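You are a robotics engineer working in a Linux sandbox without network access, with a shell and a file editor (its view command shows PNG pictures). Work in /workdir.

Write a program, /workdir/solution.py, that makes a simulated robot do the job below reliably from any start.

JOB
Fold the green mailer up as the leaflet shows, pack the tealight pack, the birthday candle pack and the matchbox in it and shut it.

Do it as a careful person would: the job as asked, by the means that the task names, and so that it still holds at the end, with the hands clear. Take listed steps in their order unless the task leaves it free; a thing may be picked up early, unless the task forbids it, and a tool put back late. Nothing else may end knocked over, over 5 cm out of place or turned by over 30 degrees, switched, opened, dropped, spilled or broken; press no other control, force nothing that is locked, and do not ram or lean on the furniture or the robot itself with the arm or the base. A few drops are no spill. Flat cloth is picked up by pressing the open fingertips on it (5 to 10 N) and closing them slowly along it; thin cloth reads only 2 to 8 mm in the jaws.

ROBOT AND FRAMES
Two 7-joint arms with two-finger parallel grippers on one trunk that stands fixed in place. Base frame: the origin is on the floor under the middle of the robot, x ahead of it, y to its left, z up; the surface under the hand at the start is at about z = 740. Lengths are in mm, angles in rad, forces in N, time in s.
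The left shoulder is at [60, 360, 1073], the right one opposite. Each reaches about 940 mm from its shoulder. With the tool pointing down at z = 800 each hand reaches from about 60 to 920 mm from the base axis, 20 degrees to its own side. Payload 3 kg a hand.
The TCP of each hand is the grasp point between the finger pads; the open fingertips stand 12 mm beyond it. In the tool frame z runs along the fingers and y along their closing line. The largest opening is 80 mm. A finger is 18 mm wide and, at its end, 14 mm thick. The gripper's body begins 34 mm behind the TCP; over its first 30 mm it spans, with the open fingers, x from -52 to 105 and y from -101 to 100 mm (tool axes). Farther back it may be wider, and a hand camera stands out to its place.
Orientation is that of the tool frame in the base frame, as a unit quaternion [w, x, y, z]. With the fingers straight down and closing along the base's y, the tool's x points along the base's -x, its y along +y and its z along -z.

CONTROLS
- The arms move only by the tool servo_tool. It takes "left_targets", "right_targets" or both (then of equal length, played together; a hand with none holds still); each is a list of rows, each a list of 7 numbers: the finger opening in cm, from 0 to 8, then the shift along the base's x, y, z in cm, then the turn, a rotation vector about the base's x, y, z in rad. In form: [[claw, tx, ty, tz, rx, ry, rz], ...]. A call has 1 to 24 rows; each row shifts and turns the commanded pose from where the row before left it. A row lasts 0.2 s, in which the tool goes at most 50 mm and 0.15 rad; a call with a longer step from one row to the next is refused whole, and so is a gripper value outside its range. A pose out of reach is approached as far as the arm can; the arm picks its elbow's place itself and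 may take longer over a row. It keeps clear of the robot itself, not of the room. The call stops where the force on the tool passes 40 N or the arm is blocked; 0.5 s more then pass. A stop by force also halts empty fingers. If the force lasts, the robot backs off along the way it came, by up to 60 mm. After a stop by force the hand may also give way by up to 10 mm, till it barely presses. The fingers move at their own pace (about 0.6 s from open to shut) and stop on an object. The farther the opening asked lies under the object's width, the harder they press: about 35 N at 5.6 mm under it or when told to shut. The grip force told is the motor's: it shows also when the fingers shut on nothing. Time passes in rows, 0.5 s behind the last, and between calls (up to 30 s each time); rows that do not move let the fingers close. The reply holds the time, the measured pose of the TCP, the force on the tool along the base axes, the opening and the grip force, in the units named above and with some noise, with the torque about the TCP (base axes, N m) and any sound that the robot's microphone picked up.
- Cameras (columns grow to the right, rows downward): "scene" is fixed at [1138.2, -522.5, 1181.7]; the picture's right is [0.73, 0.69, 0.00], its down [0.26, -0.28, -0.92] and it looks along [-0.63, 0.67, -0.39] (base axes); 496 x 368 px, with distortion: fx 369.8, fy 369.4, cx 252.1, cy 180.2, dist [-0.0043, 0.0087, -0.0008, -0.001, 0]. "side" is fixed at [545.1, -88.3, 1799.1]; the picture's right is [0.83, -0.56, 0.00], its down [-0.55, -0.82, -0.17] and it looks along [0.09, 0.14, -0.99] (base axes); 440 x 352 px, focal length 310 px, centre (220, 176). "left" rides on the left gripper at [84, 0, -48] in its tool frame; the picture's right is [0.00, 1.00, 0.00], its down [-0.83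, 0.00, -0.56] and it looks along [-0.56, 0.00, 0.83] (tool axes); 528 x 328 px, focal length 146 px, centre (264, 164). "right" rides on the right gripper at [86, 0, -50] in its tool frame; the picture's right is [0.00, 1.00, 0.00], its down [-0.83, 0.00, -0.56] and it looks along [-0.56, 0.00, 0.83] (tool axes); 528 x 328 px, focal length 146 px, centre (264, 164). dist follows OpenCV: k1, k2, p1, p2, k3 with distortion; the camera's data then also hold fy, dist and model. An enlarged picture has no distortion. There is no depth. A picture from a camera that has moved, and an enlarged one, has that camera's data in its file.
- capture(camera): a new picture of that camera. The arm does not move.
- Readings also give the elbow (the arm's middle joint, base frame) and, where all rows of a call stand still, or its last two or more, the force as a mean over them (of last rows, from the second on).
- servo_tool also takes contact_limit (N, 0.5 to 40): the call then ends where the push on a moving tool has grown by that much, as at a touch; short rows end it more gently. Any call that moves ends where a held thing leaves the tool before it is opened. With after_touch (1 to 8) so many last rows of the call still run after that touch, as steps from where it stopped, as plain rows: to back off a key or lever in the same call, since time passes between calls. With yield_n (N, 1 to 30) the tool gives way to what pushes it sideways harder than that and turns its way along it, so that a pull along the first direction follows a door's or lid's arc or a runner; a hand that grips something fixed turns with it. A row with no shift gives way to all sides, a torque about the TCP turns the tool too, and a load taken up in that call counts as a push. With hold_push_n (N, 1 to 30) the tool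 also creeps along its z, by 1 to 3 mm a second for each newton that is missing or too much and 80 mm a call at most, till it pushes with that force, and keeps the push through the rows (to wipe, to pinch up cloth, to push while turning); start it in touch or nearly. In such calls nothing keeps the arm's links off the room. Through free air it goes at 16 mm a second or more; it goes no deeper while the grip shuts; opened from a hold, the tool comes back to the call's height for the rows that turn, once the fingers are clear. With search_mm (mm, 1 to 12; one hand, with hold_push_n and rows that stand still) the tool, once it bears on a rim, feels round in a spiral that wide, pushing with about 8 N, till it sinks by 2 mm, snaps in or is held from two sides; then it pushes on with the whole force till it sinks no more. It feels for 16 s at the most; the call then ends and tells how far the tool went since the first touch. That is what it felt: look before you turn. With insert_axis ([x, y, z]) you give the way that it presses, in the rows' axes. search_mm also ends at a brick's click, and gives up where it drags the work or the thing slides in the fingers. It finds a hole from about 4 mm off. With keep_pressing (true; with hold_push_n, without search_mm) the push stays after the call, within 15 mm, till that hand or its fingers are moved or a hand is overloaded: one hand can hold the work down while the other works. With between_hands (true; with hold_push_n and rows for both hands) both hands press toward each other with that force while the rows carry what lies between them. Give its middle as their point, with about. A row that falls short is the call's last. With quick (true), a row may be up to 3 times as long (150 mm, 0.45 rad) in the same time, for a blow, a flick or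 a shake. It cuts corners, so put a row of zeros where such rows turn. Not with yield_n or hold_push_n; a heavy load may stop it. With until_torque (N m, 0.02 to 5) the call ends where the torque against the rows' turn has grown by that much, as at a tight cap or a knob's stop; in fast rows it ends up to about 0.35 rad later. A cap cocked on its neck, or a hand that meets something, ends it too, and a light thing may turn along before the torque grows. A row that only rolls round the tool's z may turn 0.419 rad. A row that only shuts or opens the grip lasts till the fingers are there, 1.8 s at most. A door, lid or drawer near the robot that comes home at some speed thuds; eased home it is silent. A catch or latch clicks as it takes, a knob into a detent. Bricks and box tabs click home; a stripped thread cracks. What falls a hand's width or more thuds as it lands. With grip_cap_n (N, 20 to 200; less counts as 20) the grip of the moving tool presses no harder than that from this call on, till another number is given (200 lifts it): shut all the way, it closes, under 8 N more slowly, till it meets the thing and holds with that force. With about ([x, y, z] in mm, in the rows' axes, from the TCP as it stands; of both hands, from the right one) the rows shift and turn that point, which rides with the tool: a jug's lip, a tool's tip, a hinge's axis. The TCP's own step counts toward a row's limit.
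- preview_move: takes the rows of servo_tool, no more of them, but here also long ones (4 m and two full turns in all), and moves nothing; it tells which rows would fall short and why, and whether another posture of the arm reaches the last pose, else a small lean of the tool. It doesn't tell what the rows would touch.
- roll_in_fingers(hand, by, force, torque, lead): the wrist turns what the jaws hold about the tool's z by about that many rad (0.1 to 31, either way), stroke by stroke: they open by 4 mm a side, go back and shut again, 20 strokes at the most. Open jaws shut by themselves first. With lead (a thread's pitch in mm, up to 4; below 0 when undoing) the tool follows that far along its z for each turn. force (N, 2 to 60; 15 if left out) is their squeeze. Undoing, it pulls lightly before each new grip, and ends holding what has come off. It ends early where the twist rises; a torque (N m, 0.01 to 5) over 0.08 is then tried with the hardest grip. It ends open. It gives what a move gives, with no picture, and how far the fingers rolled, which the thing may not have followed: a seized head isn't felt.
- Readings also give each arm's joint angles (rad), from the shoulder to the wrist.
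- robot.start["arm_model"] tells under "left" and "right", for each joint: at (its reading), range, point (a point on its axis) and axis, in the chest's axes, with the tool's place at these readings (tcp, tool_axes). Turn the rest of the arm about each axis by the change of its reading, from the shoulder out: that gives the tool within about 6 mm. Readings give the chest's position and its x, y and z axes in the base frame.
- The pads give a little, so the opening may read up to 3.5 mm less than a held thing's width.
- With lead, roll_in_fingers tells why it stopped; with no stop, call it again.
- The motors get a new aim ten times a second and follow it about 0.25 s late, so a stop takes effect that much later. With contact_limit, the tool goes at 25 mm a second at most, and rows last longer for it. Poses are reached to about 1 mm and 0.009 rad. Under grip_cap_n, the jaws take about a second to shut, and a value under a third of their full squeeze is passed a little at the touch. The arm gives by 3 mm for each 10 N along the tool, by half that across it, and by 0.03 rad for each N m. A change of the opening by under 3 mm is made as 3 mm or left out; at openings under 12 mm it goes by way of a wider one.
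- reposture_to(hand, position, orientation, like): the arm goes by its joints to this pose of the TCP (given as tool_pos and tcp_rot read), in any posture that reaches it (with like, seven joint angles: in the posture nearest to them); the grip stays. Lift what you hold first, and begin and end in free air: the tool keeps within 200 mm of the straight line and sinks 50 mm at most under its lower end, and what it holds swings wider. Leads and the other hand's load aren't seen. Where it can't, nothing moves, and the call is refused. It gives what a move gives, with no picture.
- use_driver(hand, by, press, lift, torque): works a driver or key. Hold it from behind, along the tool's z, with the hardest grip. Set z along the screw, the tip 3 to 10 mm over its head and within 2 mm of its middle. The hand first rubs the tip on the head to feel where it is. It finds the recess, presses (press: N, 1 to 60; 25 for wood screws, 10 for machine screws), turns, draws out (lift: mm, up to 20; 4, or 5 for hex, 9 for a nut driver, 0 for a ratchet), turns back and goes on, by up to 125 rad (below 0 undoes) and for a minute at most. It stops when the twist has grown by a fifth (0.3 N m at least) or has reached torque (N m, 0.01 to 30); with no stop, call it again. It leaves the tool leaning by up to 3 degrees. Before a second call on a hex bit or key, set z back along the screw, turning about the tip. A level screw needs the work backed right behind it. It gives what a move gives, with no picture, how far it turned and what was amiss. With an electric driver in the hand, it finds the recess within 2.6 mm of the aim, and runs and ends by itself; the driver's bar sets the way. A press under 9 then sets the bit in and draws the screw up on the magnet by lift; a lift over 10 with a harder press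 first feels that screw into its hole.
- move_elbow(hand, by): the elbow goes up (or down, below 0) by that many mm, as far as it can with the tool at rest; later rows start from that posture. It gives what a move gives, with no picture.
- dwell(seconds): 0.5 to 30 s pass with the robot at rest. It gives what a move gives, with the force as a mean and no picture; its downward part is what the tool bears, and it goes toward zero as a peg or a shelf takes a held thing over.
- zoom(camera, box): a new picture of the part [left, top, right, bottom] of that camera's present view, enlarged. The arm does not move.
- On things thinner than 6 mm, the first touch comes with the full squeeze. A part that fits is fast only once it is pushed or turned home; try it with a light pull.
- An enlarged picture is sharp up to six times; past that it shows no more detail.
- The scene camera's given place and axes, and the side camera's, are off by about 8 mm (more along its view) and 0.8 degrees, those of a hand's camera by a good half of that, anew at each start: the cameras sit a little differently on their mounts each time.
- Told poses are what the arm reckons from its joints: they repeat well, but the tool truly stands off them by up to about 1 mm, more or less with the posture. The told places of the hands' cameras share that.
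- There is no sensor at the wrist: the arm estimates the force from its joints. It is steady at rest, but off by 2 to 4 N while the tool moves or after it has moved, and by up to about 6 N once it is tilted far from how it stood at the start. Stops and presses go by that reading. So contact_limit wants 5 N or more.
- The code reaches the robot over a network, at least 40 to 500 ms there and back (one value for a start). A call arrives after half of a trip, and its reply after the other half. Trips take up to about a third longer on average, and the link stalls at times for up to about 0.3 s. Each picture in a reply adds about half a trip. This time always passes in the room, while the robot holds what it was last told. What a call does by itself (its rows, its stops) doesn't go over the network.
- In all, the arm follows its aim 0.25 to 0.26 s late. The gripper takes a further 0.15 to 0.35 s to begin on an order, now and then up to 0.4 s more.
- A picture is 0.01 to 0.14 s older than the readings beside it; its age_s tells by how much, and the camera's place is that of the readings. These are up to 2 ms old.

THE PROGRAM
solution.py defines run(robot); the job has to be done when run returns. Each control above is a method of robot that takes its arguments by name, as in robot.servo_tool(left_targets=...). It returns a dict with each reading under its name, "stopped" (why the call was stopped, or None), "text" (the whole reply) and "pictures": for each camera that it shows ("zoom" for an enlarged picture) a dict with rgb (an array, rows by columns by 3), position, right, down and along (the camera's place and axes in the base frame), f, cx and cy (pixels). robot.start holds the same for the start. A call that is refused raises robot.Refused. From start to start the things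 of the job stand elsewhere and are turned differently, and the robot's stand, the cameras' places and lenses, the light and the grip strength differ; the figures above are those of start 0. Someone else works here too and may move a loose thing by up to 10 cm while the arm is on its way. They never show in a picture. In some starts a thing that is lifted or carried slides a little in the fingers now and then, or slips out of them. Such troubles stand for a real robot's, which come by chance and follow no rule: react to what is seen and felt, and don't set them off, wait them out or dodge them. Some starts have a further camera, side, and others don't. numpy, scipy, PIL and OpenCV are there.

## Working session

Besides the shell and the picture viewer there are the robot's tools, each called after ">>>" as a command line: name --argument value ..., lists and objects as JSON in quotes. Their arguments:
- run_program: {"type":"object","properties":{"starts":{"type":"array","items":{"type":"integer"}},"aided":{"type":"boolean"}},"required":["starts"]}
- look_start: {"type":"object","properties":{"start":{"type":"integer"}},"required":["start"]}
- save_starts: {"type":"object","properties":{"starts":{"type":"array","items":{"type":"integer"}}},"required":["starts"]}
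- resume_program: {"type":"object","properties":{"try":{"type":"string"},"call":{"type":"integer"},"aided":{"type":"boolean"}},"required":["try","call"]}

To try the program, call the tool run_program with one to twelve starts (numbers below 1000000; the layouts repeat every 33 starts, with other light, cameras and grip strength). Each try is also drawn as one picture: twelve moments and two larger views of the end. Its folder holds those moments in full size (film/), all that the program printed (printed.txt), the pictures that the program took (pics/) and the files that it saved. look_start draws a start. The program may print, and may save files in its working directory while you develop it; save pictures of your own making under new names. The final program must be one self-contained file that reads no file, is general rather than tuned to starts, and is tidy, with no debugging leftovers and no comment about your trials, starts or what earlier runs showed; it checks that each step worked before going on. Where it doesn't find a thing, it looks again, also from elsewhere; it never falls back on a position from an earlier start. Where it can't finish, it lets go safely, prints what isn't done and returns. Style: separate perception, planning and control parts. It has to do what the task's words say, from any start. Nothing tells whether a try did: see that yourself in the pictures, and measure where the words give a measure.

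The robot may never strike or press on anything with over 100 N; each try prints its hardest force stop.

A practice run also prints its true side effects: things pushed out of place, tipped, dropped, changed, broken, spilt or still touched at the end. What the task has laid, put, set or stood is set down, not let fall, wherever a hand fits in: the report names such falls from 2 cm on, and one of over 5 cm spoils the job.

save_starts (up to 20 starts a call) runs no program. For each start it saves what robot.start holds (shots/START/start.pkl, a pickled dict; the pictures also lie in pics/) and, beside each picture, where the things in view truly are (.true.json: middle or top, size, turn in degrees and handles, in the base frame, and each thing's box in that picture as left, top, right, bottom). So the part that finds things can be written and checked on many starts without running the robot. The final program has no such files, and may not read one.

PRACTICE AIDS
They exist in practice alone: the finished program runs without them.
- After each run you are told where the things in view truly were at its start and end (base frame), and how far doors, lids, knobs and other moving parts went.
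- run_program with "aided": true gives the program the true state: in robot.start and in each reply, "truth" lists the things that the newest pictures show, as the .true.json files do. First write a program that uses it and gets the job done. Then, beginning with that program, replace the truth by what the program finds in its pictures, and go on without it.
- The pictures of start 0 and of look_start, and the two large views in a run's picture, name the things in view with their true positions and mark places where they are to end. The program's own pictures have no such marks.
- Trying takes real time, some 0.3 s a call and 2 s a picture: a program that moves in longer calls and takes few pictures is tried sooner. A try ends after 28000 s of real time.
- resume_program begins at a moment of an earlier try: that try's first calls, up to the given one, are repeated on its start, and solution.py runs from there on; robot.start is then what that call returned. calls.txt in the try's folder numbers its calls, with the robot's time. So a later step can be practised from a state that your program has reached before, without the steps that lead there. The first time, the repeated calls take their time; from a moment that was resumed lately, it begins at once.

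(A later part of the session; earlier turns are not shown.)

```bash
cd /workdir && cat src/b_arm.py src/c_perception.py
```

```text
# ---------------------------------------------------------- model of an arm

TIP, PALM, FINGER = 12.0, 34.0, 14.0
HAND_BALLS = np.array(
    [(0, y, z, r) for y in (-76, -38, 0, 38, 76) for z, r in ((-56, 27), (-80, 31))]
    + [(-34, 0, -52, 22), (-34, 0, -70, 22), (94, 0, -62, 22), (58, 0, -80, 22), (0, 0, -125, 48), (0, 0, -165, 48)], float)
FINGER_ROOM = [(0, y, -16, 20) for y in (-45, 0, 45)]


def hand_balls(pose):
    """Balls (x, y, z, radius) that cover a hand with its fingers."""
    fingers = [(0, side * (pose.w / 2 + y), z, r) for side in (1, -1) for y, z, r in ((7, 2, 11), (8, -12, 12), (15, -26, 15))]
    balls = np.vstack([HAND_BALLS, fingers])
    return np.c_[apply(rigid(pose.R, pose.p), balls[:, :3]), balls[:, 3]]


class Arm:
    """Kinematics of one arm, for many postures at once, and balls that cover it."""

    def __init__(self, start, hand):
        model = start["arm_model"][hand]
        chest = rigid(np.array(start["chest axes"], float).T, start["chest position"])
        self.rest = np.array(model["at"], float)
        self.low, self.high = np.array(model["range"], float).T
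        self.point = apply(chest, model["point"])
        self.axis = np.array([unit(chest[:3, :3] @ a) for a in model["axis"]])
        axes = Rotation.from_matrix(np.array(model["tool_axes"], float).T).as_matrix()
        self.tool = chest @ rigid(axes, model["tcp"])
        self.cross = np.array([np.cross(np.eye(3), a) for a in self.axis])
        self.sign = 1 if hand == "right" else -1
        balls = self.cover()
        self.link = np.array([b[0] for b in balls])
        self.centre = np.array([b[1] for b in balls])
        self.radius = np.array([b[2] for b in balls], float)

    def cover(self):
        shoulder, elbow, wrist = self.point[1], self.point[3], self.point[5]
        fore = self.axis[4] * np.sign(self.axis[4] @ (wrist - elbow))
        side, across = self.axis[5] * self.sign, np.cross(fore, self.axis[5])
        z = self.tool[:3, 2]
        flange = self.tool[:3, 3] - 207 * z
        balls = [(0, shoulder - UP * t, 85) for t in (0, 120, 240)]
        balls += [(2, shoulder + unit(self.point[2] - shoulder) * t, 70) for t in (100, 200, 280)]
        balls += [(3, elbow + self.axis[3] * t, 66) for t in (-55, 0, 55)]
        balls += [(4, wrist - fore * t + side * y, r) for t, y, r in (
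            (330, 0, 60), (280, 0, 60), (230, 0, 60), (180, 25, 58), (135, 58, 50), (90, 85, 42), (55, 92, 40), (0, 55, 56))]
        balls += [(4, wrist + 20 * d + 100 * side, 35) for d in (fore, -fore, across, -across)]
        balls += [(5, wrist + unit(flange - wrist) * t + side * y, 56) for t, y in ((0, 5), (0, -35), (44, -25))]
        balls += [(5, flange + z * t, 50) for t in (-38, 0)]
        fittings = [(-46, -46 * self.sign, -122, 32), (0, 60 * self.sign, -112, 18), (0, 90 * self.sign, -112, 18)]
        return balls + [(6, apply(self.tool, b[:3]), b[3]) for b in fittings + list(HAND_BALLS) + FINGER_ROOM]

    def links(self, q):
        d = (np.atleast_2d(q) - self.rest)[:, :, None, None]
        steps = np.zeros(d.shape[:2] + (4, 4))
        steps[..., :3, :3] = np.eye(3) + np.sin(d) * self.cross + (1 - np.cos(d)) * (self.cross @ self.cross)
        steps[..., :3, 3] = self.point - np.einsum("njab,jb->nja", steps[..., :3, :3], self.point)
        steps[..., 3, 3] = 1
        for j in range(1, 7):
            steps[:, j] = steps[:, j - 1] @ steps[:, j]
        return steps

    def pose(self, q, w=0.0):
        T = self.links(q)[0, 6] @ self.tool
        return Pose(T[:3, 3], T[:3, :3], w)

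    def balls(self, q):
        T = self.links(q)[:, self.link]
        return np.einsum("nkab,kb->nka", T[..., :3, :3], self.centre) + T[..., :3, 3]

    def body(self, q, pose):
        """Balls (x, y, z, radius) that cover the arm in one posture, with its hand at a pose."""
        return np.vstack([np.c_[self.balls(q)[0], self.radius][:-len(HAND_BALLS) - len(FINGER_ROOM)], hand_balls(pose)])

    def solve(self, q, pose, rounds):
        """Moves the postures q to a pose by least joint motion, as the robot's controller does."""
        for i in range(rounds + 1):
            T = self.links(q)
            tool = T[:, 6] @ self.tool
            error = np.c_[(pose.p - tool[:, :3, 3]) / 300,
                          Rotation.from_matrix(pose.R @ tool[:, :3, :3].transpose(0, 2, 1)).as_rotvec()]
            size = np.linalg.norm(error, axis=1)
            if i == rounds or size.max() < 1e-3:
                return q, size < 0.01
            axis = np.einsum("njab,jb->nja", T[..., :3, :3], self.axis)
            point = np.einsum("njab,jb->nja", T[..., :3, :3], self.point) + T[..., :3, 3]
            J = np.concatenate([np.cross(axis, tool[:, None, :3, 3] - point) / 300, axis], 2)
            error *= np.minimum(1, 0.4 / np.maximum(size, 1e-9))[:, None]
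            weights = np.linalg.solve(J.transpose(0, 2, 1) @ J + 1e-3 * np.eye(6), error[..., None])
            q = np.clip(q + (J @ weights)[..., 0], self.low, self.high)

    def postures(self, pose):
        """Distinct postures with the elbow up that reach a pose."""
        offset = pose.p - self.point[0]
        bearing = math.atan2(offset[1], offset[0]) * self.axis[0][2]
        seeds = np.array([(bearing + swing, 0.3, -swing, 1.9, twist, 1.1, spin)
                          for swing in np.linspace(-1.5, 1.5, 7) for twist in (-1.4, 0, 1.4)
                          for spin in (-2.8, -0.8, 1.2)])
        q, reached = self.solve(seeds, pose, 30)
        found = []
        for posture in q[reached]:
            if all(np.abs(posture - other).max() > 0.2 for other in found):
                found.append(posture)
        return np.array(found).reshape(-1, 7)

    def freedom(self, q):
        """Distance of each posture from the joints' limits and from the stretched elbow."""
        return np.minimum(np.minimum(q - self.low, (self.high - q) * [1, 1, 1, 2.5, 1, 1, 1]).min(-1), q[..., 3] - 0.65)

    def own_gap(self, balls):
        near, far = self.link == 6, (self.link <= 3) | ((self.link == 4) & (self.radius >= 58))
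        return gap(balls[..., near, :], self.radius[near], balls[..., far, :], self.radius[far])


def gap(centres_a, radii_a, centres_b, radii_b):
    """Least distance between two sets of balls; leading axes are kept."""
    squares = ((centres_a ** 2).sum(-1)[..., :, None] + (centres_b ** 2).sum(-1)[..., None, :]
               - 2 * centres_a @ np.swapaxes(centres_b, -1, -2))
    return (np.sqrt(np.maximum(squares, 0)) - radii_a[:, None] - radii_b).min((-1, -2))


def clearance(balls, tree):
    """How far each of the balls (x, y, z, radius) is from the points of a tree, up to a hand's width."""
    return np.minimum(tree.query(balls[..., :3], distance_upper_bound=180)[0] - balls[..., 3], 90)


# --------------------------------------------------------------- perception
# Things are found by their colour, in pictures that are laid over each other on
# the table; then the outlines of their models are fitted to all pictures at once.

SURE_BLANK, SURE_PACK, SURE_FIT, FAIR_FIT = 0.45, 0.3, 0.6, 0.42
CAMERA_ERROR = [5.0, 5.0, 10.0, 0.012, 0.012, 0.012, 0.004]


def vote(value, threshold, softness):
    return np.clip((value - threshold) / softness, -1, 1)


COLOURS = {  # votes from -1 to 1, by how much redder and bluer than the table a pixel is
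    "green": lambda red, blue: np.minimum(vote(-red, 0.15, 0.1), vote(-blue, -0.3, 0.1)),
    "yellow": lambda red, blue: np.minimum(vote(-blue, 0.16, 0.1), vote(red, -0.17, 0.06)),
    "red": lambda red, blue: np.minimum(vote(red, 0.2, 0.12), vote(blue + 0.7 * red, 0.0, 0.1)),
    "blue": lambda red, blue: np.minimum(vote(blue, 0.16, 0.1), vote(blue - red, 0.25, 0.1)),
    "table": lambda red, blue: vote(-np.hypot(red, blue / 2), -0.065, 0.04),
}


class View:
    """A picture with its camera; pixels that the arms cover have no vote."""

    def __init__(self, camera, picture):
        self.camera, self.rgb = camera, np.asarray(picture["rgb"], np.float32)
        self.position = np.array(picture["position"], float)
        self.axes = np.array([picture[key] for key in ("right", "down", "along")], float)
        self.f, self.centre = float(picture["f"]), np.array([picture["cx"], picture["cy"]], float) - 0.5
        self.size = np.array(self.rgb.shape[1::-1])
        logs = np.log(cv2.GaussianBlur(self.rgb, (0, 0), 0.7) + 1)
        self.hues = np.dstack([logs[..., 0] - logs[..., 1], logs[..., 2] - logs[..., 1]])
        self.glare = np.float32(self.rgb[..., 0] > 248)
        self.tint, self.free = np.zeros(2), np.ones(self.rgb.shape[:2], np.float32)

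    def corrected(self, error):
        """The view with its camera shifted, turned and its focal length scaled."""
        view = copy.copy(self)
        view.position = self.position + np.dot(error[:3], self.axes)
        view.axes = Rotation.from_rotvec(error[3:6]).as_matrix() @ self.axes
        view.f = self.f * math.exp(error[6])
        return view

    def depth(self, points):
        return np.maximum((points - self.position) @ self.axes[2], 1.0)

    def project(self, points):
        return self.centre + self.f * ((points - self.position) @ self.axes[:2].T) / self.depth(points)[..., None]

    def behind(self, balls):
        """The view without what some balls (x, y, z, radius) cover."""
        columns, rows = (np.arange(2, n + 2, 4) - c for n, c in zip(self.size, self.centre))
        rays = np.dstack([*np.meshgrid(columns, rows), np.full((len(rows), len(columns)), self.f)]) @ self.axes
        rays /= np.linalg.norm(rays, axis=2, keepdims=True)
        offsets = balls[:, :3] - self.position
        tangents = (offsets ** 2).sum(1) - balls[:, 3] ** 2
        outside = tangents > 0
        covered = (rays @ offsets[outside].T > np.sqrt(tangents[outside])).any(2)
        view = copy.copy(self)
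        view.free = self.free * cv2.resize(np.float32(~covered), tuple(self.size), interpolation=cv2.INTER_NEAREST)
        return view

    def votes(self, colour):
        red, blue = np.moveaxis(self.hues - self.tint, 2, 0)
        votes = COLOURS[colour](red, blue)
        return np.float32(np.where(votes < 0, 1 - 0.7 * self.glare, 1) * votes * self.free)

    def tints(self, points):
        """The hues of those of the points that can be seen."""
        pixels = self.project(points)[None]
        return sample(self.hues, pixels)[0][sample(self.free - self.glare, pixels)[0] > 0.9]


def sample(image, pixels):
    return cv2.remap(image, np.clip(pixels, -9, 9999).astype(np.float32), None, cv2.INTER_LINEAR)


class TopView:
    """A grid over the table on which the views are averaged."""

    def __init__(self, low, high, cell):
        self.cell = cell
        self.grid = np.stack(np.meshgrid(*(np.arange(a, b, cell) for a, b in zip(low, high)), indexing="ij"), -1)

    def votes(self, views, colour, height):
        points = np.dstack([self.grid, np.full(self.grid.shape[:2], TABLE_Z + height)])
        total, count = 0.0, 0.5
        for view in views:
            pixels = view.project(points)
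            total, count = total + sample(view.votes(colour), pixels), count + sample(view.free, pixels)
        return total / count

    def search(self, layers, yaws, allowed=True):
        """The best place for a pattern, and its score. A layer is a map of votes with points and their weights."""
        reach = math.ceil(max(np.linalg.norm(points, axis=1).max() for _, points, _ in layers) / self.cell)
        best = (-math.inf, None)
        for yaw in yaws:
            score = 0.0
            for votes, points, weights in layers:
                kernel = np.zeros((2 * reach + 1,) * 2, np.float32)
                cells = np.round(points @ turn("z", yaw)[:2, :2].T / self.cell).astype(int) + reach
                np.add.at(kernel, tuple(cells.T), weights)
                score = score + cv2.filter2D(np.float32(votes), -1, kernel, borderType=cv2.BORDER_CONSTANT)
            score = np.where(allowed, score, -1.0)
            at = np.unravel_index(np.argmax(score), score.shape)
            if score[at] > best[0]:
                best = (float(score[at]), dict(zip(("x", "y", "yaw"), (*self.grid[at], float(yaw)))))
        return best


def pattern(outlines, spacing, margin):
    """Points within some outlines, and in a band round them."""
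    corners = np.vstack(outlines)
    (x0, y0), (x1, y1) = corners.min(0) - margin, corners.max(0) + margin
    points = within_outline(rectangle(x0, x1, y0, y1), spacing)
    depth = np.max([inside(outline, points) for outline in outlines], 0)
    return points[depth >= 0], points[(depth < -margin / 4) & (depth > -margin)]


def evenly(points, total):
    return points, np.full(len(points), total / len(points))


def frame_of(state):
    return rigid(turn("z", state["yaw"]) @ turn("y", state.get("pitch", 0.0)),
                 (state["x"], state["y"], TABLE_Z + state.get("z", 0.0)))


class Shape:
    """Flat faces of one colour on rigid parts. parts gives their frames for a state;
    a face is the number of its part and its corners, anticlockwise from outside."""

    def __init__(self, colour, parts, faces, spacing):
        self.colour, self.parts = colour, parts
        self.corners = np.vstack([corners for _, corners in faces])
        self.corner_part = np.concatenate([[part] * len(corners) for part, corners in faces])
        self.cuts = np.cumsum([len(corners) for _, corners in faces])[:-1]
        edges = [(face, part, a + (b - a) * t, unit(b - a))
                 for face, (part, corners) in enumerate(faces) for a, b in zip(corners, np.roll(corners, -1, 0))
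                 for t in np.linspace(0, 1, 2 * max(1, round(np.linalg.norm(b - a) / spacing)) + 1)[1::2]]
        self.face, self.part, self.points, self.tangents = (np.array(column) for column in zip(*edges))

    @staticmethod
    def place(frames, points):
        return np.einsum("nab,nb->na", frames[:, :3, :3], points) + frames[:, :3, 3]

    def hull(self, state):
        return self.place(self.parts(state)[self.corner_part], self.corners)

    def draw(self, view, hull):
        """The silhouette in a view, and which faces look at the camera."""
        mask, facing = np.zeros(view.free.shape, np.uint8), []
        for polygon in np.split(np.clip(view.project(hull), -3000, 3000), self.cuts):
            facing.append(cv2.contourArea(np.float32(polygon), True) < 0)
            if facing[-1]:
                cv2.fillPoly(mask, [np.int32(np.round(polygon * 16))], 1, shift=4)
        return mask, np.array(facing)

    def edges(self, view, votes, state, reach):
        """The points on the silhouette's rim that can be seen, their normals in the picture,
        and the pixels where the colour ends (nan where it does not, within reach)."""
        frames = self.parts(state)[self.part]
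        points = self.place(frames, self.points)
        pixels = view.project(points)
        along = view.project(self.place(frames, self.points + self.tangents)) - pixels
        normals = along[:, ::-1] * (-1, 1) / np.maximum(np.linalg.norm(along, axis=1), 1e-6)[:, None]
        scale = view.f / view.depth(points)
        mask, facing = self.draw(view, self.hull(state))
        probes = pixels[:, None] + normals[:, None] * (np.outer(scale, (-3, 0, 3.5, 6)) + (-1, 0, 1.5, 2))[..., None]
        filled = sample(np.float32(mask), probes) > 0.5
        seen = (sample(view.free, probes) > 0.9).all(1) & (sample(view.glare, probes)[:, 0] * (sample(votes, probes)[:, 0] < 0) < 0.5)
        chosen = np.flatnonzero(facing[self.face] & filled[:, 0] & ~filled[:, 2:].any(1) & seen)
        if not len(chosen):
            return chosen, np.zeros((0, 2)), np.zeros((0, 2))
        pixels, normals, scale = pixels[chosen], normals[chosen], np.median(scale[chosen])
        side, span = round(3 + 4 * scale), round(2 + 2 * reach * scale)
        offsets = np.arange(-span - side, span + side + 1) / 2
        lines = pixels[:, None] + normals[:, None] * offsets[:, None]
        means = ndimage.uniform_filter1d(sample(votes, lines), side, axis=1)
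        inner, outer = np.roll(means, side // 2 + 1, 1), np.roll(means, -(side // 2) - 1, 1)
        step = np.where((np.abs(offsets) <= span / 2) & (inner > 0.1) & (outer < -0.1), inner - outer, -1)
        at = np.argmax(step - 0.6 * np.abs(offsets) / span, 1)
        change = (np.gradient(sample(view.rgb, lines), axis=1) ** 2).sum(2)
        found = offsets[at]
        for _ in range(3):
            weights = change * np.exp(-((offsets - found[:, None]) / 1.5) ** 2) + 1e-9 * (offsets == offsets[at, None])
            found = weights @ offsets / weights.sum(1)
        found[step[np.arange(len(at)), at] < 0.7] = np.nan
        return chosen, normals, pixels + normals * found[:, None]


def mailer_shape():
    def parts(state):
        return frame_of(state) @ np.array(list(panel_frames(state).values()))

    faces = []
    for part, panel in enumerate(PANELS.values()):
        outline = np.array(panel.outline, np.float32)
        outline = outline if cv2.contourArea(outline, True) > 0 else outline[::-1]
        faces += [(part, at_height(outline, CARD)), (part, at_height(outline[::-1], 0))]
    return Shape("green", parts, faces, 7)


def pack_shape(colour, size):
    outline = np.array(footprint(size))
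    top, bottom = at_height(outline, size[2]), at_height(outline, 0)
    sides = [np.array([bottom[i - 1], bottom[i], top[i], top[i - 1]]) for i in range(4)]
    return Shape(colour, lambda state: frame_of(state)[None], [(0, face) for face in [top, bottom[::-1]] + sides], 4)


def camera_error(state, camera):
    return np.array([state.get((camera, k), 0.0) for k in range(len(CAMERA_ERROR))])


Fit = namedtuple("Fit", "state spread agreement points")


def fit(shape, state, free, views, reaches=(10, 6, 3, 3)):
    """Fits a shape's silhouette to the views. free tells, for the entries of the state that may change,
    by about how much; entries (camera, k) correct the cameras."""
    names, sigma = list(free), np.array(list(free.values()), float)
    first = np.array([state.get(name, 0.0) for name in names])
    votes = [view.votes(shape.colour) for view in views]
    calibrated = {name[0] for name in names if isinstance(name, tuple)}

    def unpack(x):
        now = {**state, **dict(zip(names, first + x * sigma))}
        return now, [v.corrected(camera_error(now, v.camera)) if v.camera in calibrated else v for v in views]

    def misfits(x):
        now, cameras = unpack(x)
        frames, parts = shape.parts(now), [np.zeros(0)]
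        for view, (chosen, normals, targets) in zip(cameras, edges):
            points = shape.place(frames[shape.part[chosen]], shape.points[chosen])
            pixel = view.depth(points) / view.f
            parts.append(((view.project(points) - targets) * normals).sum(1) * pixel / np.hypot(0.7, 0.5 * pixel))
        return np.concatenate(parts)

    x = np.zeros(len(names))
    for reach in reaches:
        now, cameras = unpack(x)
        edges = [shape.edges(view, vote_map, now, reach) for view, vote_map in zip(cameras, votes)]
        raw = misfits(x)
        errors = raw[np.isfinite(raw)]
        slopes = np.array([(misfits(x + 1e-3 * d) - raw)[np.isfinite(raw)] / 1e-3 for d in np.eye(len(x))])
        step = np.zeros(len(x))
        for width in np.geomspace(reach, reach / 3, 5):
            weighted = slopes * 0.2 / (1 + ((errors + step @ slopes) / width) ** 2) ** 2
            normal = weighted @ slopes.T + np.eye(len(x))
            step = -np.linalg.solve(normal, weighted @ errors + x)
        x = x + step
    close = np.abs(misfits(x)) < 2.5
    spread = np.sqrt(np.diag(np.linalg.inv(normal))) * sigma
    return Fit(unpack(x)[0], dict(zip(names, spread)), close.sum() / max(len(close), 1), int(close.sum()))


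def scan(shape, state, choices, views, rounds=1):
    """Tries the given values, one entry of the state after the other, for the silhouette with the most votes.
    Returns these votes, as an area, and the state. Print and other holes in the colour do not count."""
    def areas(view):
        votes = view.votes(shape.colour)
        votes = np.where(ndimage.binary_fill_holes(votes > 0), np.maximum(votes, 0.5), votes)
        pixel = view.depth(shape.hull(state)).mean() / view.f
        return cv2.GaussianBlur(votes, (0, 0), 2.5 / pixel) * min(pixel, 1.5) ** 2

    def merit(trial):
        hull = shape.hull(trial)
        return sum(float(np.vdot(area, shape.draw(view, hull)[0])) for view, area in zip(views, weighted))

    weighted = [areas(view) for view in views]
    first = state
    for name, values in list(choices.items()) * rounds:
        state = {**state, name: max(values, key=lambda value: merit({**state, name: value}) - 4 * abs(value - first[name]))}
    return merit(state), state


MAILER = mailer_shape()
FOLDS, LOOSE_FOLDS = list(PANELS)[1:], ("lid", "tuck", "wing+", "wing-")
WORKSPACE = (100, -900), (1200, 900)


def find_blank(views):
    """The rough place of the flat blank, and a score up to 1."""
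    top = TopView(*WORKSPACE, 8)
    card, band = pattern([panel.outline for panel in PANELS.values()], 8, 30)
    votes = top.votes(views, "green", CARD)
    return top.search([(votes, *evenly(card, 0.5)), (votes, *evenly(band, -0.5))], range(-180, 180, 4))


def calibrate(views, blank):
    """Fits the flat blank's place and the errors of all cameras together."""
    free = {"x": 20, "y": 20, "yaw": 5}
    free.update({(view.camera, k): size * (1 if view.camera in HANDS else 2)
                 for view in views for k, size in enumerate(CAMERA_ERROR)})
    return fit(MAILER, blank, free, views, (25, 20, 12, 8, 5, 3, 3))


def around(value, reach, step):
    return value + np.arange(-reach, reach + 1, step)


def places_near(state, shift, angle, step):
    return {"x": around(state["x"], shift, step), "y": around(state["y"], shift, step), "yaw": around(state["yaw"], angle, step / 2)}


def read_mailer(views, before, expected, wide=False):
    """The mailer's place and folds after a step that should have changed it from before to expected."""
    changed = [name for name in FOLDS if abs(expected[name] - before[name]) > 3]
    movable = [name for name in FOLDS if wide or name not in latched_folds(before)]
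    angles = {}
    for name in movable if wide else changed:
        low, high = sorted((before[name], expected[name]))
        values = around(expected[name], 150, 5)
        angles[name] = values[(values > low - 22) & (values < min(high + 22, 125 if name == "tuck" else 94))]
    guesses = []
    for guess, doubt in ((expected, 0), (before, 150)):
        places = places_near(guess, 120, 45, 6) if wide else places_near(guess, 24, 6, 4)
        merit, state = scan(MAILER, guess, {**places, **angles}, views, 3 if wide else 2)
        guesses.append((merit - doubt, state))
    free = {"x": 8, "y": 8, "yaw": 3, **{name: 8 if name in changed or name in LOOSE_FOLDS else 3 for name in movable}}
    found = fit(MAILER, max(guesses, key=lambda guess: guess[0])[1], free, views)
    return found._replace(state={**found.state, **latched_folds(found.state)})


def table_tint(views, blank):
    """The table's hue as these views show it: round the blank or, before that is found, ahead of the robot."""
    if blank:
        points = apply(frame_of(blank), at_height(pattern([panel.outline for panel in PANELS.values()], 8, 70)[1], 0))
    else:
        points = at_height(within_outline(rectangle(350, 850, -400, 400), 20), TABLE_Z)
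    tints = np.vstack([view.tints(points) for view in views])
    return np.median(tints, 0) if len(tints) > 30 else None


def find_leaflet(views):
    """Points all over the leaflet on its stand, which is known by its dark green drawings."""
    def row(height, drawings, gaps, weight):
        votes, y = top.votes(views, "green", height), height / 2
        return [(votes, *evenly(np.array([(x, y) for a, b in spans for x in range(a, b, 6)]), total))
                for spans, total in ((drawings, weight), (gaps, -weight)) if spans]

    top = TopView(WORKSPACE[0], (1400, WORKSPACE[1][1]), 10)
    layers = (row(52, [(-165, -110), (-30, 30), (90, 180)], [(-215, -190), (-85, -55), (55, 72), (195, 215)], 0.3)
              + row(200, [(-175, -110)], [(-70, -20)], 0.08) + row(105, [], [(-200, 200)], 0.12) + row(8, [], [(-200, 200)], 0.12))
    score, place = top.search(layers, range(-180, 180, 3))
    sheet = [(x, z / 2, z) for x in range(-210, 211, 15) for z in range(0, 271, 15)]
    return apply(frame_of(place), sheet) if score > 0.35 else np.zeros((0, 3))


def find_table(views, blank):
    """The outline of the table near the blank, from the two edges at right angles where its colour ends."""
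    def edge(angles):
        near, values, cuts = cells[counted], votes[counted], []
        for angle in angles:
            strips = (near @ heading(angle)[:2] / 4 + 150).astype(int)
            beyond, at = np.cumsum(np.bincount(strips, values, 301)[::-1])[::-1], np.arange(155, 280)
            contrast = beyond[at - 6] - 2 * beyond[at] + beyond[at + 6]
            cuts.append((contrast.max(), angle, 4 * (at[np.argmax(contrast)] - 150)))
        return max(cuts)

    centre = np.array([blank["x"], blank["y"]])
    top = TopView(centre - 600, centre + 600, 4)
    votes, cells = top.votes(views, "table", 0).ravel(), top.grid.reshape(-1, 2) - centre
    counted = (top.votes(views, "green", CARD).ravel() < 0) & (np.linalg.norm(cells, axis=1) < 590)
    outline, angles = np.float32(centre + rectangle(-900, 900, -900, 900)), range(75, 286)
    for _ in range(2):
        contrast, angle, distance = edge(angles)
        if contrast < 150:
            break
        counted &= cells @ heading(angle)[:2] < distance - 12
        half = apply(on_table(*centre, angle), at_height(rectangle(-3000, distance, -3000, 3000), 0))[:, :2]
        outline = cv2.intersectConvexConvex(outline, np.float32(half))[1][:, 0]
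        angles = [a for a in angles if abs(abs(a - angle) - 90) <= 1]
    return outline


Pack = namedtuple("Pack", "name colour size")
PACKS = [Pack("birthday candle pack", "red", (95, 40, 17)), Pack("tealight pack", "yellow", (82, 42, 19)),
         Pack("matchbox", "blue", (53, 36, 16))]


def footprint(size, margin=0.0):
    return rectangle(-size[0] / 2 - margin, size[0] / 2 + margin, -size[1] / 2 - margin, size[1] / 2 + margin)


def find_pack(pack, views, low, high, allowed, floor=0.0):
    """The rough place of a pack that lies flat at the height floor, and a score up to 1.
    allowed tells for points of the plane whether it may lie there."""
    top = TopView(low, high, 4)
    face, band = pattern([footprint(pack.size)], 4, 24)
    layers = [(top.votes(views, pack.colour, floor + pack.size[2]), *evenly(face, 0.55)),
              (top.votes(views, pack.colour, floor + pack.size[2] / 2), *evenly(band, -0.45))]
    score, place = top.search(layers, range(-90, 90, 9), allowed(top.grid.reshape(-1, 2)).reshape(top.grid.shape[:2]))
    return score, {**place, "z": floor}


def past_mailer(views, mailer, height):
    """The views without those parts of the mailer that may hide a thing of this height."""
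    points = apply(frame_of(mailer), mailer_points(mailer))
    points = points[points[:, 2] > TABLE_Z + height + 8]
    return [view.behind(np.c_[points, np.full(len(points), 12.0)]) for view in views]


def fit_pack(pack, views, state, free=None):
    return fit(pack_shape(pack.colour, pack.size), state, free or {"x": 8, "y": 8, "yaw": 10}, views, (8, 5, 3, 3))


def recheck_pack(pack, views, state):
    """A pack's state on the table, refined from close by; None where it has left that place."""
    def best_within(reach):
        return find_pack(pack, views, centre - 120, centre + 120, lambda cells: np.linalg.norm(cells - centre, axis=1) < reach)

    centre = frame_of(state)[:2, 3]
    (score, seen), (rival, _) = best_within(12), best_within(70)
    if score < 0.05 or rival > max(score + 0.05, SURE_PACK):
        return None
    turned = wrap(2 * (seen["yaw"] - state["yaw"])) / 2
    if score > SURE_PACK and abs(turned) > 18:
        return None
    found = fit_pack(pack, views, {**seen, "yaw": state["yaw"] + turned} if score > SURE_PACK else state)
    return found.state if found.agreement > FAIR_FIT else state


def find_cloth(views, table, packs):
    """Points all over the yellow towel; packs are the outlines of the packs."""
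    top = TopView(*WORKSPACE, 8)
    yellow = top.votes(views, "yellow", 8) > 0.1
    cells = top.grid.reshape(-1, 2)
    for outline in packs:
        yellow[yellow] = inside(outline, top.grid[yellow]) < -14
    labels, count = ndimage.label(ndimage.binary_closing(yellow, iterations=2))
    large = np.flatnonzero(np.bincount(labels.ravel()) > 60)[1:]
    cells = cells[np.isin(labels.ravel(), large)]
    cells = cells[inside(table, cells) > 20]
    return np.vstack([at_height(cells, TABLE_Z + 5), at_height(cells[::2], TABLE_Z + 30)])
```

```bash
cd /workdir && cat src/e_planner.py src/e_steps.py
```

```text
# --------------------------------------------------------- planning: the arms

JOINT_STRIDE = np.array([0.9, 0.9, 1.2, 0.9, 1.6, 1.4, 2.8])
SIDESTEPS = np.array([(0.35, -0.1, 0, 0, 0, 0, 0), (-0.35, -0.1, 0, 0, 0, 0, 0), (0, -0.5, 0, 0, 0, 0, 0)])
Plan = namedtuple("Plan", "script hands postures score route")
Room = namedtuple("Room", "table obstacles")


class Planner:
    """Chooses among the variants of a step, and finds the hands, postures and routes for it."""

    def __init__(self, arms):
        self.arms = arms
        self.parks = {hand: self.park_postures(hand) for hand in HANDS}

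    def park_postures(self, hand):
        arm = self.arms[hand]
        outward = -arm.sign * arm.axis[0][2]
        return [np.array([outward * swing, lean, 0, elbow, 0, math.pi - elbow - lean, -0.8])
                for swing, lean, elbow in ((0.35, -0.6, 2.2), (0.0, -0.9, 2.2), (0.9, -0.4, 2.0))]

    def tracks(self, hand, path, card, obstacles):
        """The joint paths on which this arm can follow the poses, best first, with their scores."""
        arm = self.arms[hand]
        q = arm.postures(path[len(path) // 2])
        for pose in path[len(path) // 2::-1]:
            if len(q):
                q, reached = arm.solve(q, pose, 4)
                q = q[reached]
        history = np.zeros((len(q), 0, 7))
        for pose in path:
            if len(q):
                q, reached = arm.solve(q, pose, 4)
                keep = reached & (arm.freedom(q) > 0.06)
                q, history = q[keep], np.concatenate([history, q[:, None]], 1)[keep]
        if not len(q):
            return None
        balls = arm.balls(history[:, ::2].reshape(-1, 7)).reshape(len(q), -1, len(arm.link), 3)
        links = (arm.link >= 2) & (arm.link < 6)
        room = np.minimum((balls[:, :, links, 2] - arm.radius[links]).min((1, 2)) - TABLE_Z - 20,
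                          arm.own_gap(balls).min(1) + 15)
        covers = np.concatenate([balls[:, :, links], np.zeros(balls[:, :, links, :1].shape) + arm.radius[links, None]], 3)
        room = np.minimum.reduce([room, clearance(covers, card).min((1, 2)) + 10, clearance(covers, obstacles).min((1, 2))])
        speed = np.abs(np.diff(history, axis=1)).max((1, 2))
        score = np.minimum.reduce([arm.freedom(history).min(1) / 0.3, room / 30, (0.9 - speed) / 0.5])
        order = np.argsort(-score)[:12]
        return history[order], balls[order], score[order]

    def assess(self, script, frame, room, hands, now):
        """The best plan for a script with this hand for each role, or None."""
        card, found = spatial.cKDTree(apply(frame, script.card)), {}
        for role, path in script.paths.items():
            found[role] = self.tracks(hands[role], [pose.under(frame) for pose in path], card, room.obstacles)
            if found[role] is None:
                return None
        roles = list(found)
        score = found[roles[0]][2]
        effort = [np.abs(found[role][0][:, 0] - now[hands[role]]).max(1) + np.abs(found[role][0][:, 0, 2]) for role in roles]
        if len(roles) == 2:
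            a, b = (found[role] for role in roles)
            arm_a, arm_b = (self.arms[hands[role]] for role in roles)
            apart = np.array([self.arms_gap(arm_a, one, arm_b, b[1]).min(1) for one in a[1]])
            score = np.minimum(np.minimum(score[:, None], b[2]), apart / 30)
            effort = [effort[0][:, None] + effort[1]]
        merit = np.minimum(score, 1.0) + 0.05 * np.minimum(score, 2.0) - 0.015 * effort[0]
        best = np.unravel_index(np.argmax(merit), merit.shape)
        postures = {hands[role]: found[role][0][i] for role, i in zip(roles, best)}
        return Plan(script, hands, postures, float(merit[best]) - script.penalty, None)

    @staticmethod
    def arms_gap(arm_a, balls_a, arm_b, balls_b):
        """Least distance of the arms; the scripts themselves keep the two grippers apart."""
        links_a, links_b = arm_a.link < 6, arm_b.link < 6
        return np.minimum(gap(balls_a[..., links_a, :], arm_a.radius[links_a], balls_b, arm_b.radius),
                          gap(balls_a, arm_a.radius, balls_b[..., links_b, :], arm_b.radius[links_b]))

    @staticmethod
    def fits(script, frame, room):
        """Whether the hands keep off all that they should, and the table bears what they press."""
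        balls = np.c_[apply(frame, script.balls[:, :3]), script.balls[:, 3]]
        return (clearance(balls, room.obstacles).min() > 2 and script.misses_card
                and inside(room.table, apply(frame, script.pressed)).min() > 8)

    def choose(self, scripts, frame, room, now, enough=0.9):
        """The best plan among the scripts and both ways of sharing the roles, or None."""
        best = None
        for script in scripts:
            if not self.fits(script, frame, room):
                continue
            plans = [self.assess(script, frame, room, dict(zip(("work", "hold"), order)), now) for order in (HANDS, HANDS[::-1])]
            for plan in sorted(filter(None, plans), key=lambda plan: -plan.score):
                if plan.score > (best.score if best else 0.0):
                    route = self.route(now, self.first_postures(plan.postures, now))
                    best = best if route is None else plan._replace(route=route)
            if best and best.score > enough:
                break
        return best

    def hop(self, hand, origin, target, other_q):
        """Postures that lead from one to another over all that is on the table and past the other arm, or None."""
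        arm, other = self.arms[hand], self.arms[HANDS[hand == "left"]]
        moving = arm.link >= 3

        def heights(balls):
            return (balls[:, moving, 2] - arm.radius[moving]).min(1) - TABLE_Z

        if np.abs(target - origin).max() < 0.02:
            return []
        fewest = math.ceil((np.abs(target - origin) / JOINT_STRIDE).max()) + 1
        for count in (fewest, fewest + 1, fewest + 4):
            stops = np.linspace(origin, target, count)
            for _ in range(4):
                stops[1:-1, 3] -= np.maximum(CRUISE + 20 - heights(arm.balls(stops))[1:-1], 0) / 450
            balls = arm.balls(np.vstack([np.linspace(a, b, 8) for a, b in zip(stops, stops[1:])]))
            checks = ((heights(balls), CRUISE - 25), (arm.own_gap(balls), 0),
                      (gap(balls, arm.radius, other.balls(other_q), other.radius), 30))
            free = [values.min() > min(wanted, values[0] - 3, values[-1] - 3) for values, wanted in checks]
            if free[0]:
                return list(stops[1:]) if all(free) and arm.freedom(stops[1:]).min() > 0.02 else None
        return None

    def route(self, now, goal):
        """Joint moves, one arm at a time, from the postures now to the goal's, or None."""
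        stops = {hand: [now[hand], goal[hand]] + self.parks[hand] for hand in HANDS}
        route = self.search(stops)
        if route is None:
            route = self.search({hand: stops[hand] + [q + d for q in stops[hand][:2] for d in SIDESTEPS] for hand in HANDS})
        return route

    def search(self, stops):
        """A way through each arm's stops, from the first to the second."""
        ways = {(0, 0): []}
        queue = [(0, 0)]
        for state in queue:
            if (1, 1) in ways:
                return ways[1, 1]
            for k, hand in enumerate(HANDS):
                other_q = stops[HANDS[1 - k]][state[1 - k]]
                for i, q in enumerate(stops[hand]):
                    after = (i, state[1]) if k == 0 else (state[0], i)
                    if after in ways or not self.apart(hand, q, other_q, after == (1, 1)):
                        continue
                    hop = self.hop(hand, stops[hand][state[k]], q, other_q)
                    if hop is not None:
                        ways[after] = ways[state] + [(hand, q) for q in hop]
                        queue.append(after)
        return None

    def apart(self, hand, q, other_q, planned):
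        arm, other = self.arms[hand], self.arms[HANDS[hand == "left"]]
        return planned or gap(arm.balls(q), arm.radius, other.balls(other_q), other.radius)[0] > 30

    def first_postures(self, postures, now):
        """Where both arms begin, for joint paths of one or both; an arm without a part rests out of the way."""
        goal = {hand: path[0] for hand, path in postures.items()}
        for hand, busy in (HANDS, HANDS[::-1]):
            if hand not in postures:
                arm, balls = self.arms[hand], self.arms[busy].balls(postures[busy])
                choices = [now[hand]] + self.parks[hand]
                gaps = [gap(balls, self.arms[busy].radius, arm.balls(q), arm.radius).min() for q in choices]
                goal[hand] = choices[int(np.argmax(np.minimum(gaps, 80)))]
        return goal

    def vantage(self, hand, target, bearing, tilt, now):
        """A route to where this hand's camera looks down on a target, or None."""
        arm = self.arms[hand]
        R = leaning(downward(bearing + 180), bearing + 180, tilt)
        pose = cruising(Pose(np.zeros(3), R, 80.0)).moved(UP * 15)
        back = (pose.p[2] + 50) * math.tan(math.radians(22 + tilt)) - 84
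        q = arm.postures(pose.moved((*target[:2], TABLE_Z) - heading(bearing) * back))
        q = q[(arm.freedom(q) > 0.15) & (arm.own_gap(arm.balls(q)) > 0)]
        if not len(q):
            return None
        q = q[np.argmin(np.abs(q - now[hand]).max(1) + np.abs(q[:, 2]))]
        return self.route(now, self.first_postures({hand: q[None]}, now))


# ------------------------------------- planning: the steps and where to do them

Step = namedtuple("Step", "name scripts result done pack slot", defaults=(None, None, None))
SLOTS = dict(zip(PACKS, ((-24, 3, CARD), (24, 3, CARD), (24, -4, CARD + PACKS[1].size[2]))))
SHOULDERS = np.array([(60.0, 360.0), (60.0, -360.0)])
EASY_REACH, FULL_REACH = 750.0, 800.0
ROBOT_STAND = np.array([(165.0, y, TABLE_Z) for y in range(-520, 521, 15)])
GOOD_SCORE = 0.5
PLACES_TRIED = 60


class World(namedtuple("World", "mailer packs packed table fixed")):
    """The state of the mailer, of each pack outside it, and in its own frame of each pack within it;
    the table's outline, and points all over the things that must stay where they are."""

    @property
    def frame(self):
        return frame_of(self.mailer)

    @property
    def place(self):
        return np.array([self.mailer[key] for key in ("x", "y", "yaw")])

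    def changed(self, changes):
        return self._replace(mailer={**self.mailer, **changes})

    def placed(self, place):
        return self.changed(dict(zip(("x", "y", "yaw"), place)))

    def without(self, *packs):
        return self._replace(packs={pack: state for pack, state in self.packs.items() if pack not in packs})

    def with_pack(self, pack, state):
        """The world with a pack seen in this state, on the table or in the box."""
        T = np.linalg.inv(self.frame) @ frame_of(state)
        packed = {other: there for other, there in self.packed.items() if other != pack}
        if state["z"] > 0:
            there = {"x": T[0, 3], "y": T[1, 3], "z": T[2, 3], "yaw": yaw_of(T)}
            return self.without(pack)._replace(packed={**packed, pack: there})
        return self._replace(packs={**self.packs, pack: state}, packed=packed)

    def pack_areas(self, pack):
        """Where a pack may lie: the corners of an area, a test for its points, and the height there."""
        def within(cells):
            return inside(apply(self.frame, at_height(rectangle(-80, 80, -57, 57), 0))[:, :2], cells)

        def free(cells):
            apart = spatial.cKDTree(np.vstack([self.fixed, ROBOT_STAND])[:, :2]).query(cells, distance_upper_bound=20)[0] > 20
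            return apart & (inside(self.table, cells) > 0) & (within(cells) < -25)

        areas = [(*WORKSPACE, free, 0.0)]
        if all(is_latched(self.mailer, side) for side in "+-"):
            floors = {CARD} | {there["z"] + other.size[2] for other, there in self.packed.items() if other != pack}
            areas += [(self.place[:2] - 160, self.place[:2] + 160, lambda cells: within(cells) > 12, z) for z in floors]
        return areas

    def origin(self, pack):
        """A pack's frame in the mailer frame."""
        return np.linalg.inv(self.frame) @ frame_of(self.packs[pack])

    def room(self, *more):
        points = [self.fixed, ROBOT_STAND, *more] + [pack_points(pack, state) for pack, state in self.packs.items()]
        return Room(self.table, spatial.cKDTree(np.vstack(points)))


def pack_points(pack, state):
    rim = along_outline(footprint(pack.size), 6)
    top = np.vstack([rim, within_outline(footprint(pack.size), 12)])
    return apply(frame_of(state), np.vstack([at_height(rim, 2), at_height(top, pack.size[2])]))


def front_steps():
    return [Step("stand the front wall up", lambda world: fold_front(), {"front": 85}, lambda f: f["front"] > 70)]


def back_steps(side):
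    wing = "wing" + side
    return [Step("stand a wing up", lambda world: stand_wing(side), {wing: 63}, lambda f: f[wing] > 45 or f["back"] > 60),
            Step("stand the back wall up", lambda world: fold_back(side), {"back": 79, "lid": -11, wing: 47},
                 lambda f: f["back"] > 60)]


def side_steps(side, first):
    outer, top, inner = (name + side for name in ("outer", "top", "inner"))

    def ear_step(wall):
        ear = wall + "_ear" + side
        return Step(f"turn the {ear} in", lambda world: fold_ear(wall, side, world.mailer, first), {ear: 71},
                    lambda f: f[ear] > 35 or f[outer] > 30)

    rolled = {**side_folds(side), "front": 89, "back": 89}
    return [ear_step("back"), ear_step("front"),
            Step(f"raise the side{side}", lambda world: raise_side(side, world.mailer), {outer: 45, top: 12, inner: 33},
                 lambda f: f[outer] > 30),
            Step(f"roll the side{side} in", lambda world: roll_side(side, world.mailer, first), rolled,
                 lambda f: is_latched(f, side))]


def pack_step(pack):
    return Step("pack the " + pack.name, lambda world: stow(pack.size, world.origin(pack), SLOTS[pack], world.mailer), {},
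                lambda f: False, pack, SLOTS[pack])


def lid_steps():
    def wing_step(side):
        return Step(f"fold the wing{side}", lambda world: fold_wing(side, world.mailer), {"wing" + side: 89},
                    lambda f: f["wing" + side] > 83 or f["tuck"] > 52)

    return [wing_step("+"), wing_step("-"),
            Step("fold the tuck flap", lambda world: bend_tuck(world.mailer), {"tuck": 68, "lid": -19}, lambda f: f["tuck"] > 52),
            Step("shut the lid", lambda world: shut_lid(world.mailer), {"lid": 91, "tuck": 92},
                 lambda f: f["lid"] > 84 and f["tuck"] > 70)]


def undone(world, steps):
    return [step for step in steps if not step.done(world.mailer)]


def next_stage(world):
    """The ways to go on: lists of steps, each to be done without moving the mailer in between."""
    first = not latched_folds(world.mailer)
    floor = [pack for pack in PACKS[:2] if pack in world.packs]
    for choices in ([front_steps()], [back_steps(side) for side in "+-"], [side_steps(side, first) for side in "+-"],
                    [[pack_step(pack)] for pack in floor or world.packs], [lid_steps()]):
        ways = list(filter(None, (undone(world, steps) for steps in choices)))
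        if ways:
            return [way for way in ways if len(way) == min(map(len, ways))]
    return []


def reach_of(points):
    return np.linalg.norm(np.asarray(points)[..., None, :2] - SHOULDERS, axis=-1).min(-1)


Layout = namedtuple("Layout", "way legs plans score")


class Arranger:
    """Finds where the mailer must lie for the next steps, how to slide it there, and where to put packs aside."""

    def __init__(self, planner, world, now):
        self.planner, self.world, self.now = planner, world, now
        self.room = world.room()
        self.card = mailer_points(world.mailer)
        self.card = self.card[self.card[:, 2] < 270]
        self.feet = at_height(rectangle(-80, 80, -50, 50) + [(0, 130 if world.mailer["back"] < 45 else 0)], 0)
        self.margins = np.minimum(self.margins_at(world.place) - 2, (16, 6))

    def margins_at(self, place):
        frame = on_table(*place)
        return np.array([self.room.obstacles.query(apply(frame, self.card), distance_upper_bound=40)[0].min(),
                         inside(self.world.table, apply(frame, self.feet)).min()])

    def free(self, place):
        return (self.margins_at(place) >= self.margins).all()

    def places(self):
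        """Places for the mailer, the most promising first: ahead of the robot with the lid away from it, and near."""
        grid = np.array(list(itertools.product(range(410, 690, 25), range(-330, 331, 30), range(-170, 11, 12))), float)
        askew = wrap(grid[:, 2] + 90 - np.degrees(np.arctan2(grid[:, 1], grid[:, 0])))
        away = np.linalg.norm(grid[:, :2] - self.world.place[:2], axis=1)
        cost = ((np.hypot(grid[:, 0], grid[:, 1]) - 570) / 50) ** 2 + (grid[:, 1] / 110) ** 2 + (askew / 20) ** 2 + away / 100
        spacing, tried = np.array([40, 45, 18]), np.zeros((0, 3))
        for place in grid[np.argsort(cost)[:2500]]:
            if not (np.abs(tried - place) < spacing).all(1).any() and self.free(place):
                tried = np.vstack([tried, place])
                yield place

    def slideways(self, goal):
        """Free ways for the mailer to a place, as rows of places."""
        start = self.world.place
        turned = wrap(goal[2] - start[2])
        for angle in (turned, turned - math.copysign(360, turned))[:2 if abs(turned) > 100 else 1]:
            change = np.array([*(goal - start)[:2], angle])
            for shifted, part, aside in itertools.product((0.5, 0.1, 0.9), (0.5, 0.1, 0.9), (0, 50, -50)):
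                stops = [start, start + change * (shifted, shifted, part) + (aside, aside / 2, 0), start + change]
                way = np.vstack([np.linspace(a, b, 2 + int(np.linalg.norm((b - a) / (15, 15, 4))))[1:]
                                 for a, b in zip(stops, stops[1:])])
                if all(self.free(place) for place in way[::-1]):
                    yield way
                    break

    def legs(self, way):
        """The way cut into parts that one grip each can do, or None."""
        for count in (1, 2, 3, 4):
            legs, world = np.array_split(way, count), self.world
            for leg in legs:
                if not len(leg) or not self.planner.choose(slide_step("", leg).scripts(world), world.frame, self.room, self.now, 0.3):
                    break
                world = world.placed(leg[-1])
            else:
                return legs
        return None

    def plans_at(self, steps, place, wanted):
        """Plans for all steps with the mailer at a place, or None where one scores no more than wanted."""
        world, plans = self.world.placed(place), []
        for step in steps:
            plan = self.planner.choose(step.scripts(world), world.frame, world.without(step.pack).room(), self.now, GOOD_SCORE)
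            if not plan or plan.score <= wanted:
                return None
            plans.append(plan)
            world = world.changed(step.result)
        return plans

    def layout(self, ways):
        """The first good layout for one of the ways to go on, else the best of those tried, or None."""
        best = None
        elsewhere = itertools.islice(self.places(), PLACES_TRIED if self.world.mailer["front"] > 50 else 0)
        for i, place in enumerate(itertools.chain([self.world.place], elsewhere)):
            for way in ways:
                plans = self.plans_at(way, place, best.score if best else 0.0)
                legs = plans and next(filter(None, map(self.legs, self.slideways(place))), None) if i else []
                if plans and legs is not None:
                    best = Layout(way, legs, plans, min(plan.score for plan in plans))
                    if best.score > (GOOD_SCORE if i else GOOD_SCORE / 2):
                        return best
        return best

    def taken_by(self, layout):
        """Points that the mailer and the hands pass close over the table in a layout."""
        places = np.vstack([self.world.place] + layout.legs)
        balls = np.vstack([plan.script.balls for plan in layout.plans])
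        low = balls[balls[:, 2] - balls[:, 3] < 25, :3] * (1, 1, 0)
        return np.vstack([apply(on_table(*place), self.card) for place in places] + [apply(on_table(*places[-1]), low)])


def slide_step(name, leg):
    def scripts(world):
        return slide(world.mailer, [np.linalg.inv(world.frame) @ on_table(*place) for place in leg])

    return Step("slide the mailer to " + name, scripts, dict(zip(("x", "y", "yaw"), leg[-1])))


def free_spots(world, pack, taken):
    """Spots for a pack within easy reach and off the points taken, the nearest first,
    and for each whether the pack can be drawn there over the table."""
    others, card = world.without(pack), apply(world.frame, mailer_points(world.mailer))
    here = frame_of(world.packs[pack])[:2, 3]
    near, busy = others.room(card).obstacles, others.room(card, taken).obstacles
    spots = here + within_outline(rectangle(-360, 360, -360, 360), 20)
    spots = spots[(inside(world.table, spots) > 45) & (reach_of(spots) < EASY_REACH) & (reach_of(spots) > 400)]
    points = pack_points(pack, world.packs[pack])[::2] - (*here, 0)
    gaps = busy.query(points + at_height(spots, 0)[:, None], distance_upper_bound=60)[0].min(1)
    order = np.argsort(np.linalg.norm(spots - here, axis=1) - 8 * np.minimum(gaps, 42))
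    least = min(8.0, near.query(points + (*here, 0))[0].min() - 1)
    found = []
    for spot in spots[order][gaps[order] > 26]:
        if len(found) < 4 and all(np.linalg.norm(spot - other) > 50 for other, _ in found):
            way = at_height(np.linspace(here, spot, 12), 0)
            found.append((spot, near.query(points + way[:, None])[0].min() > least))
    return found


def removal_step(pack, taken=None):
    """Moves a pack off the points taken or, without those, to where it is easy to take."""
    def scripts(world):
        state, origin = world.packs[pack], world.origin(pack)
        surroundings = apply(world.frame, at_height(within_outline(rectangle(-165, 165, -130, 190), 15), 2))
        headings = [math.degrees(math.atan2(y - state["y"], x - state["x"])) - world.mailer["yaw"] for x, y in SHOULDERS]
        for spot, clear in free_spots(world, pack, surroundings if taken is None else taken):
            goal = np.linalg.inv(world.frame) @ on_table(*spot, state["yaw"])
            if reach_of(frame_of(state)[:3, 3]) < FULL_REACH:
                yield from set_aside(pack.size, origin, goal, world.mailer)
            if clear:
                yield from drag(pack.size, origin, goal[:3, 3] - origin[:3, 3], headings, world.mailer)

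    return Step("move the " + pack.name, scripts, {}, pack=pack)


def next_step(planner, world, now):
    """What to do next: a step of the job, or one that makes room for it; None when all is done."""
    ways = next_stage(world)
    if not ways:
        return None
    arranger = Arranger(planner, world, now)
    wanted = [way[0].pack for way in ways if way[0].pack]
    far = [pack for pack in wanted if reach_of(frame_of(world.packs[pack])[:3, 3]) > FULL_REACH]
    near = [way for way in ways if way[0].pack not in far]
    layout = arranger.layout(near) if near else None
    if not layout or layout.score < GOOD_SCORE / 2:
        spare = [pack for pack in world.packs if pack not in wanted]
        roomy = Arranger(planner, world.without(*spare), now).layout(near) if near and spare else None
        removals = [] if layout else [removal_step(pack) for pack in wanted]
        if roomy and (not layout or roomy.score > layout.score + 0.1):
            taken = arranger.taken_by(roomy)
            tree = spatial.cKDTree(taken)
            spare.sort(key=lambda pack: tree.query(pack_points(pack, world.packs[pack]))[0].min())
            removals = [removal_step(pack, taken) for pack in spare] + removals
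        layout = next(filter(None, (arranger.layout([[step]]) for step in removals)), layout)
    if not layout:
        raise Failure("found no way to " + ways[0][0].name)
    return slide_step(layout.way[0].name, layout.legs[0]) if layout.legs else layout.way[0]
```

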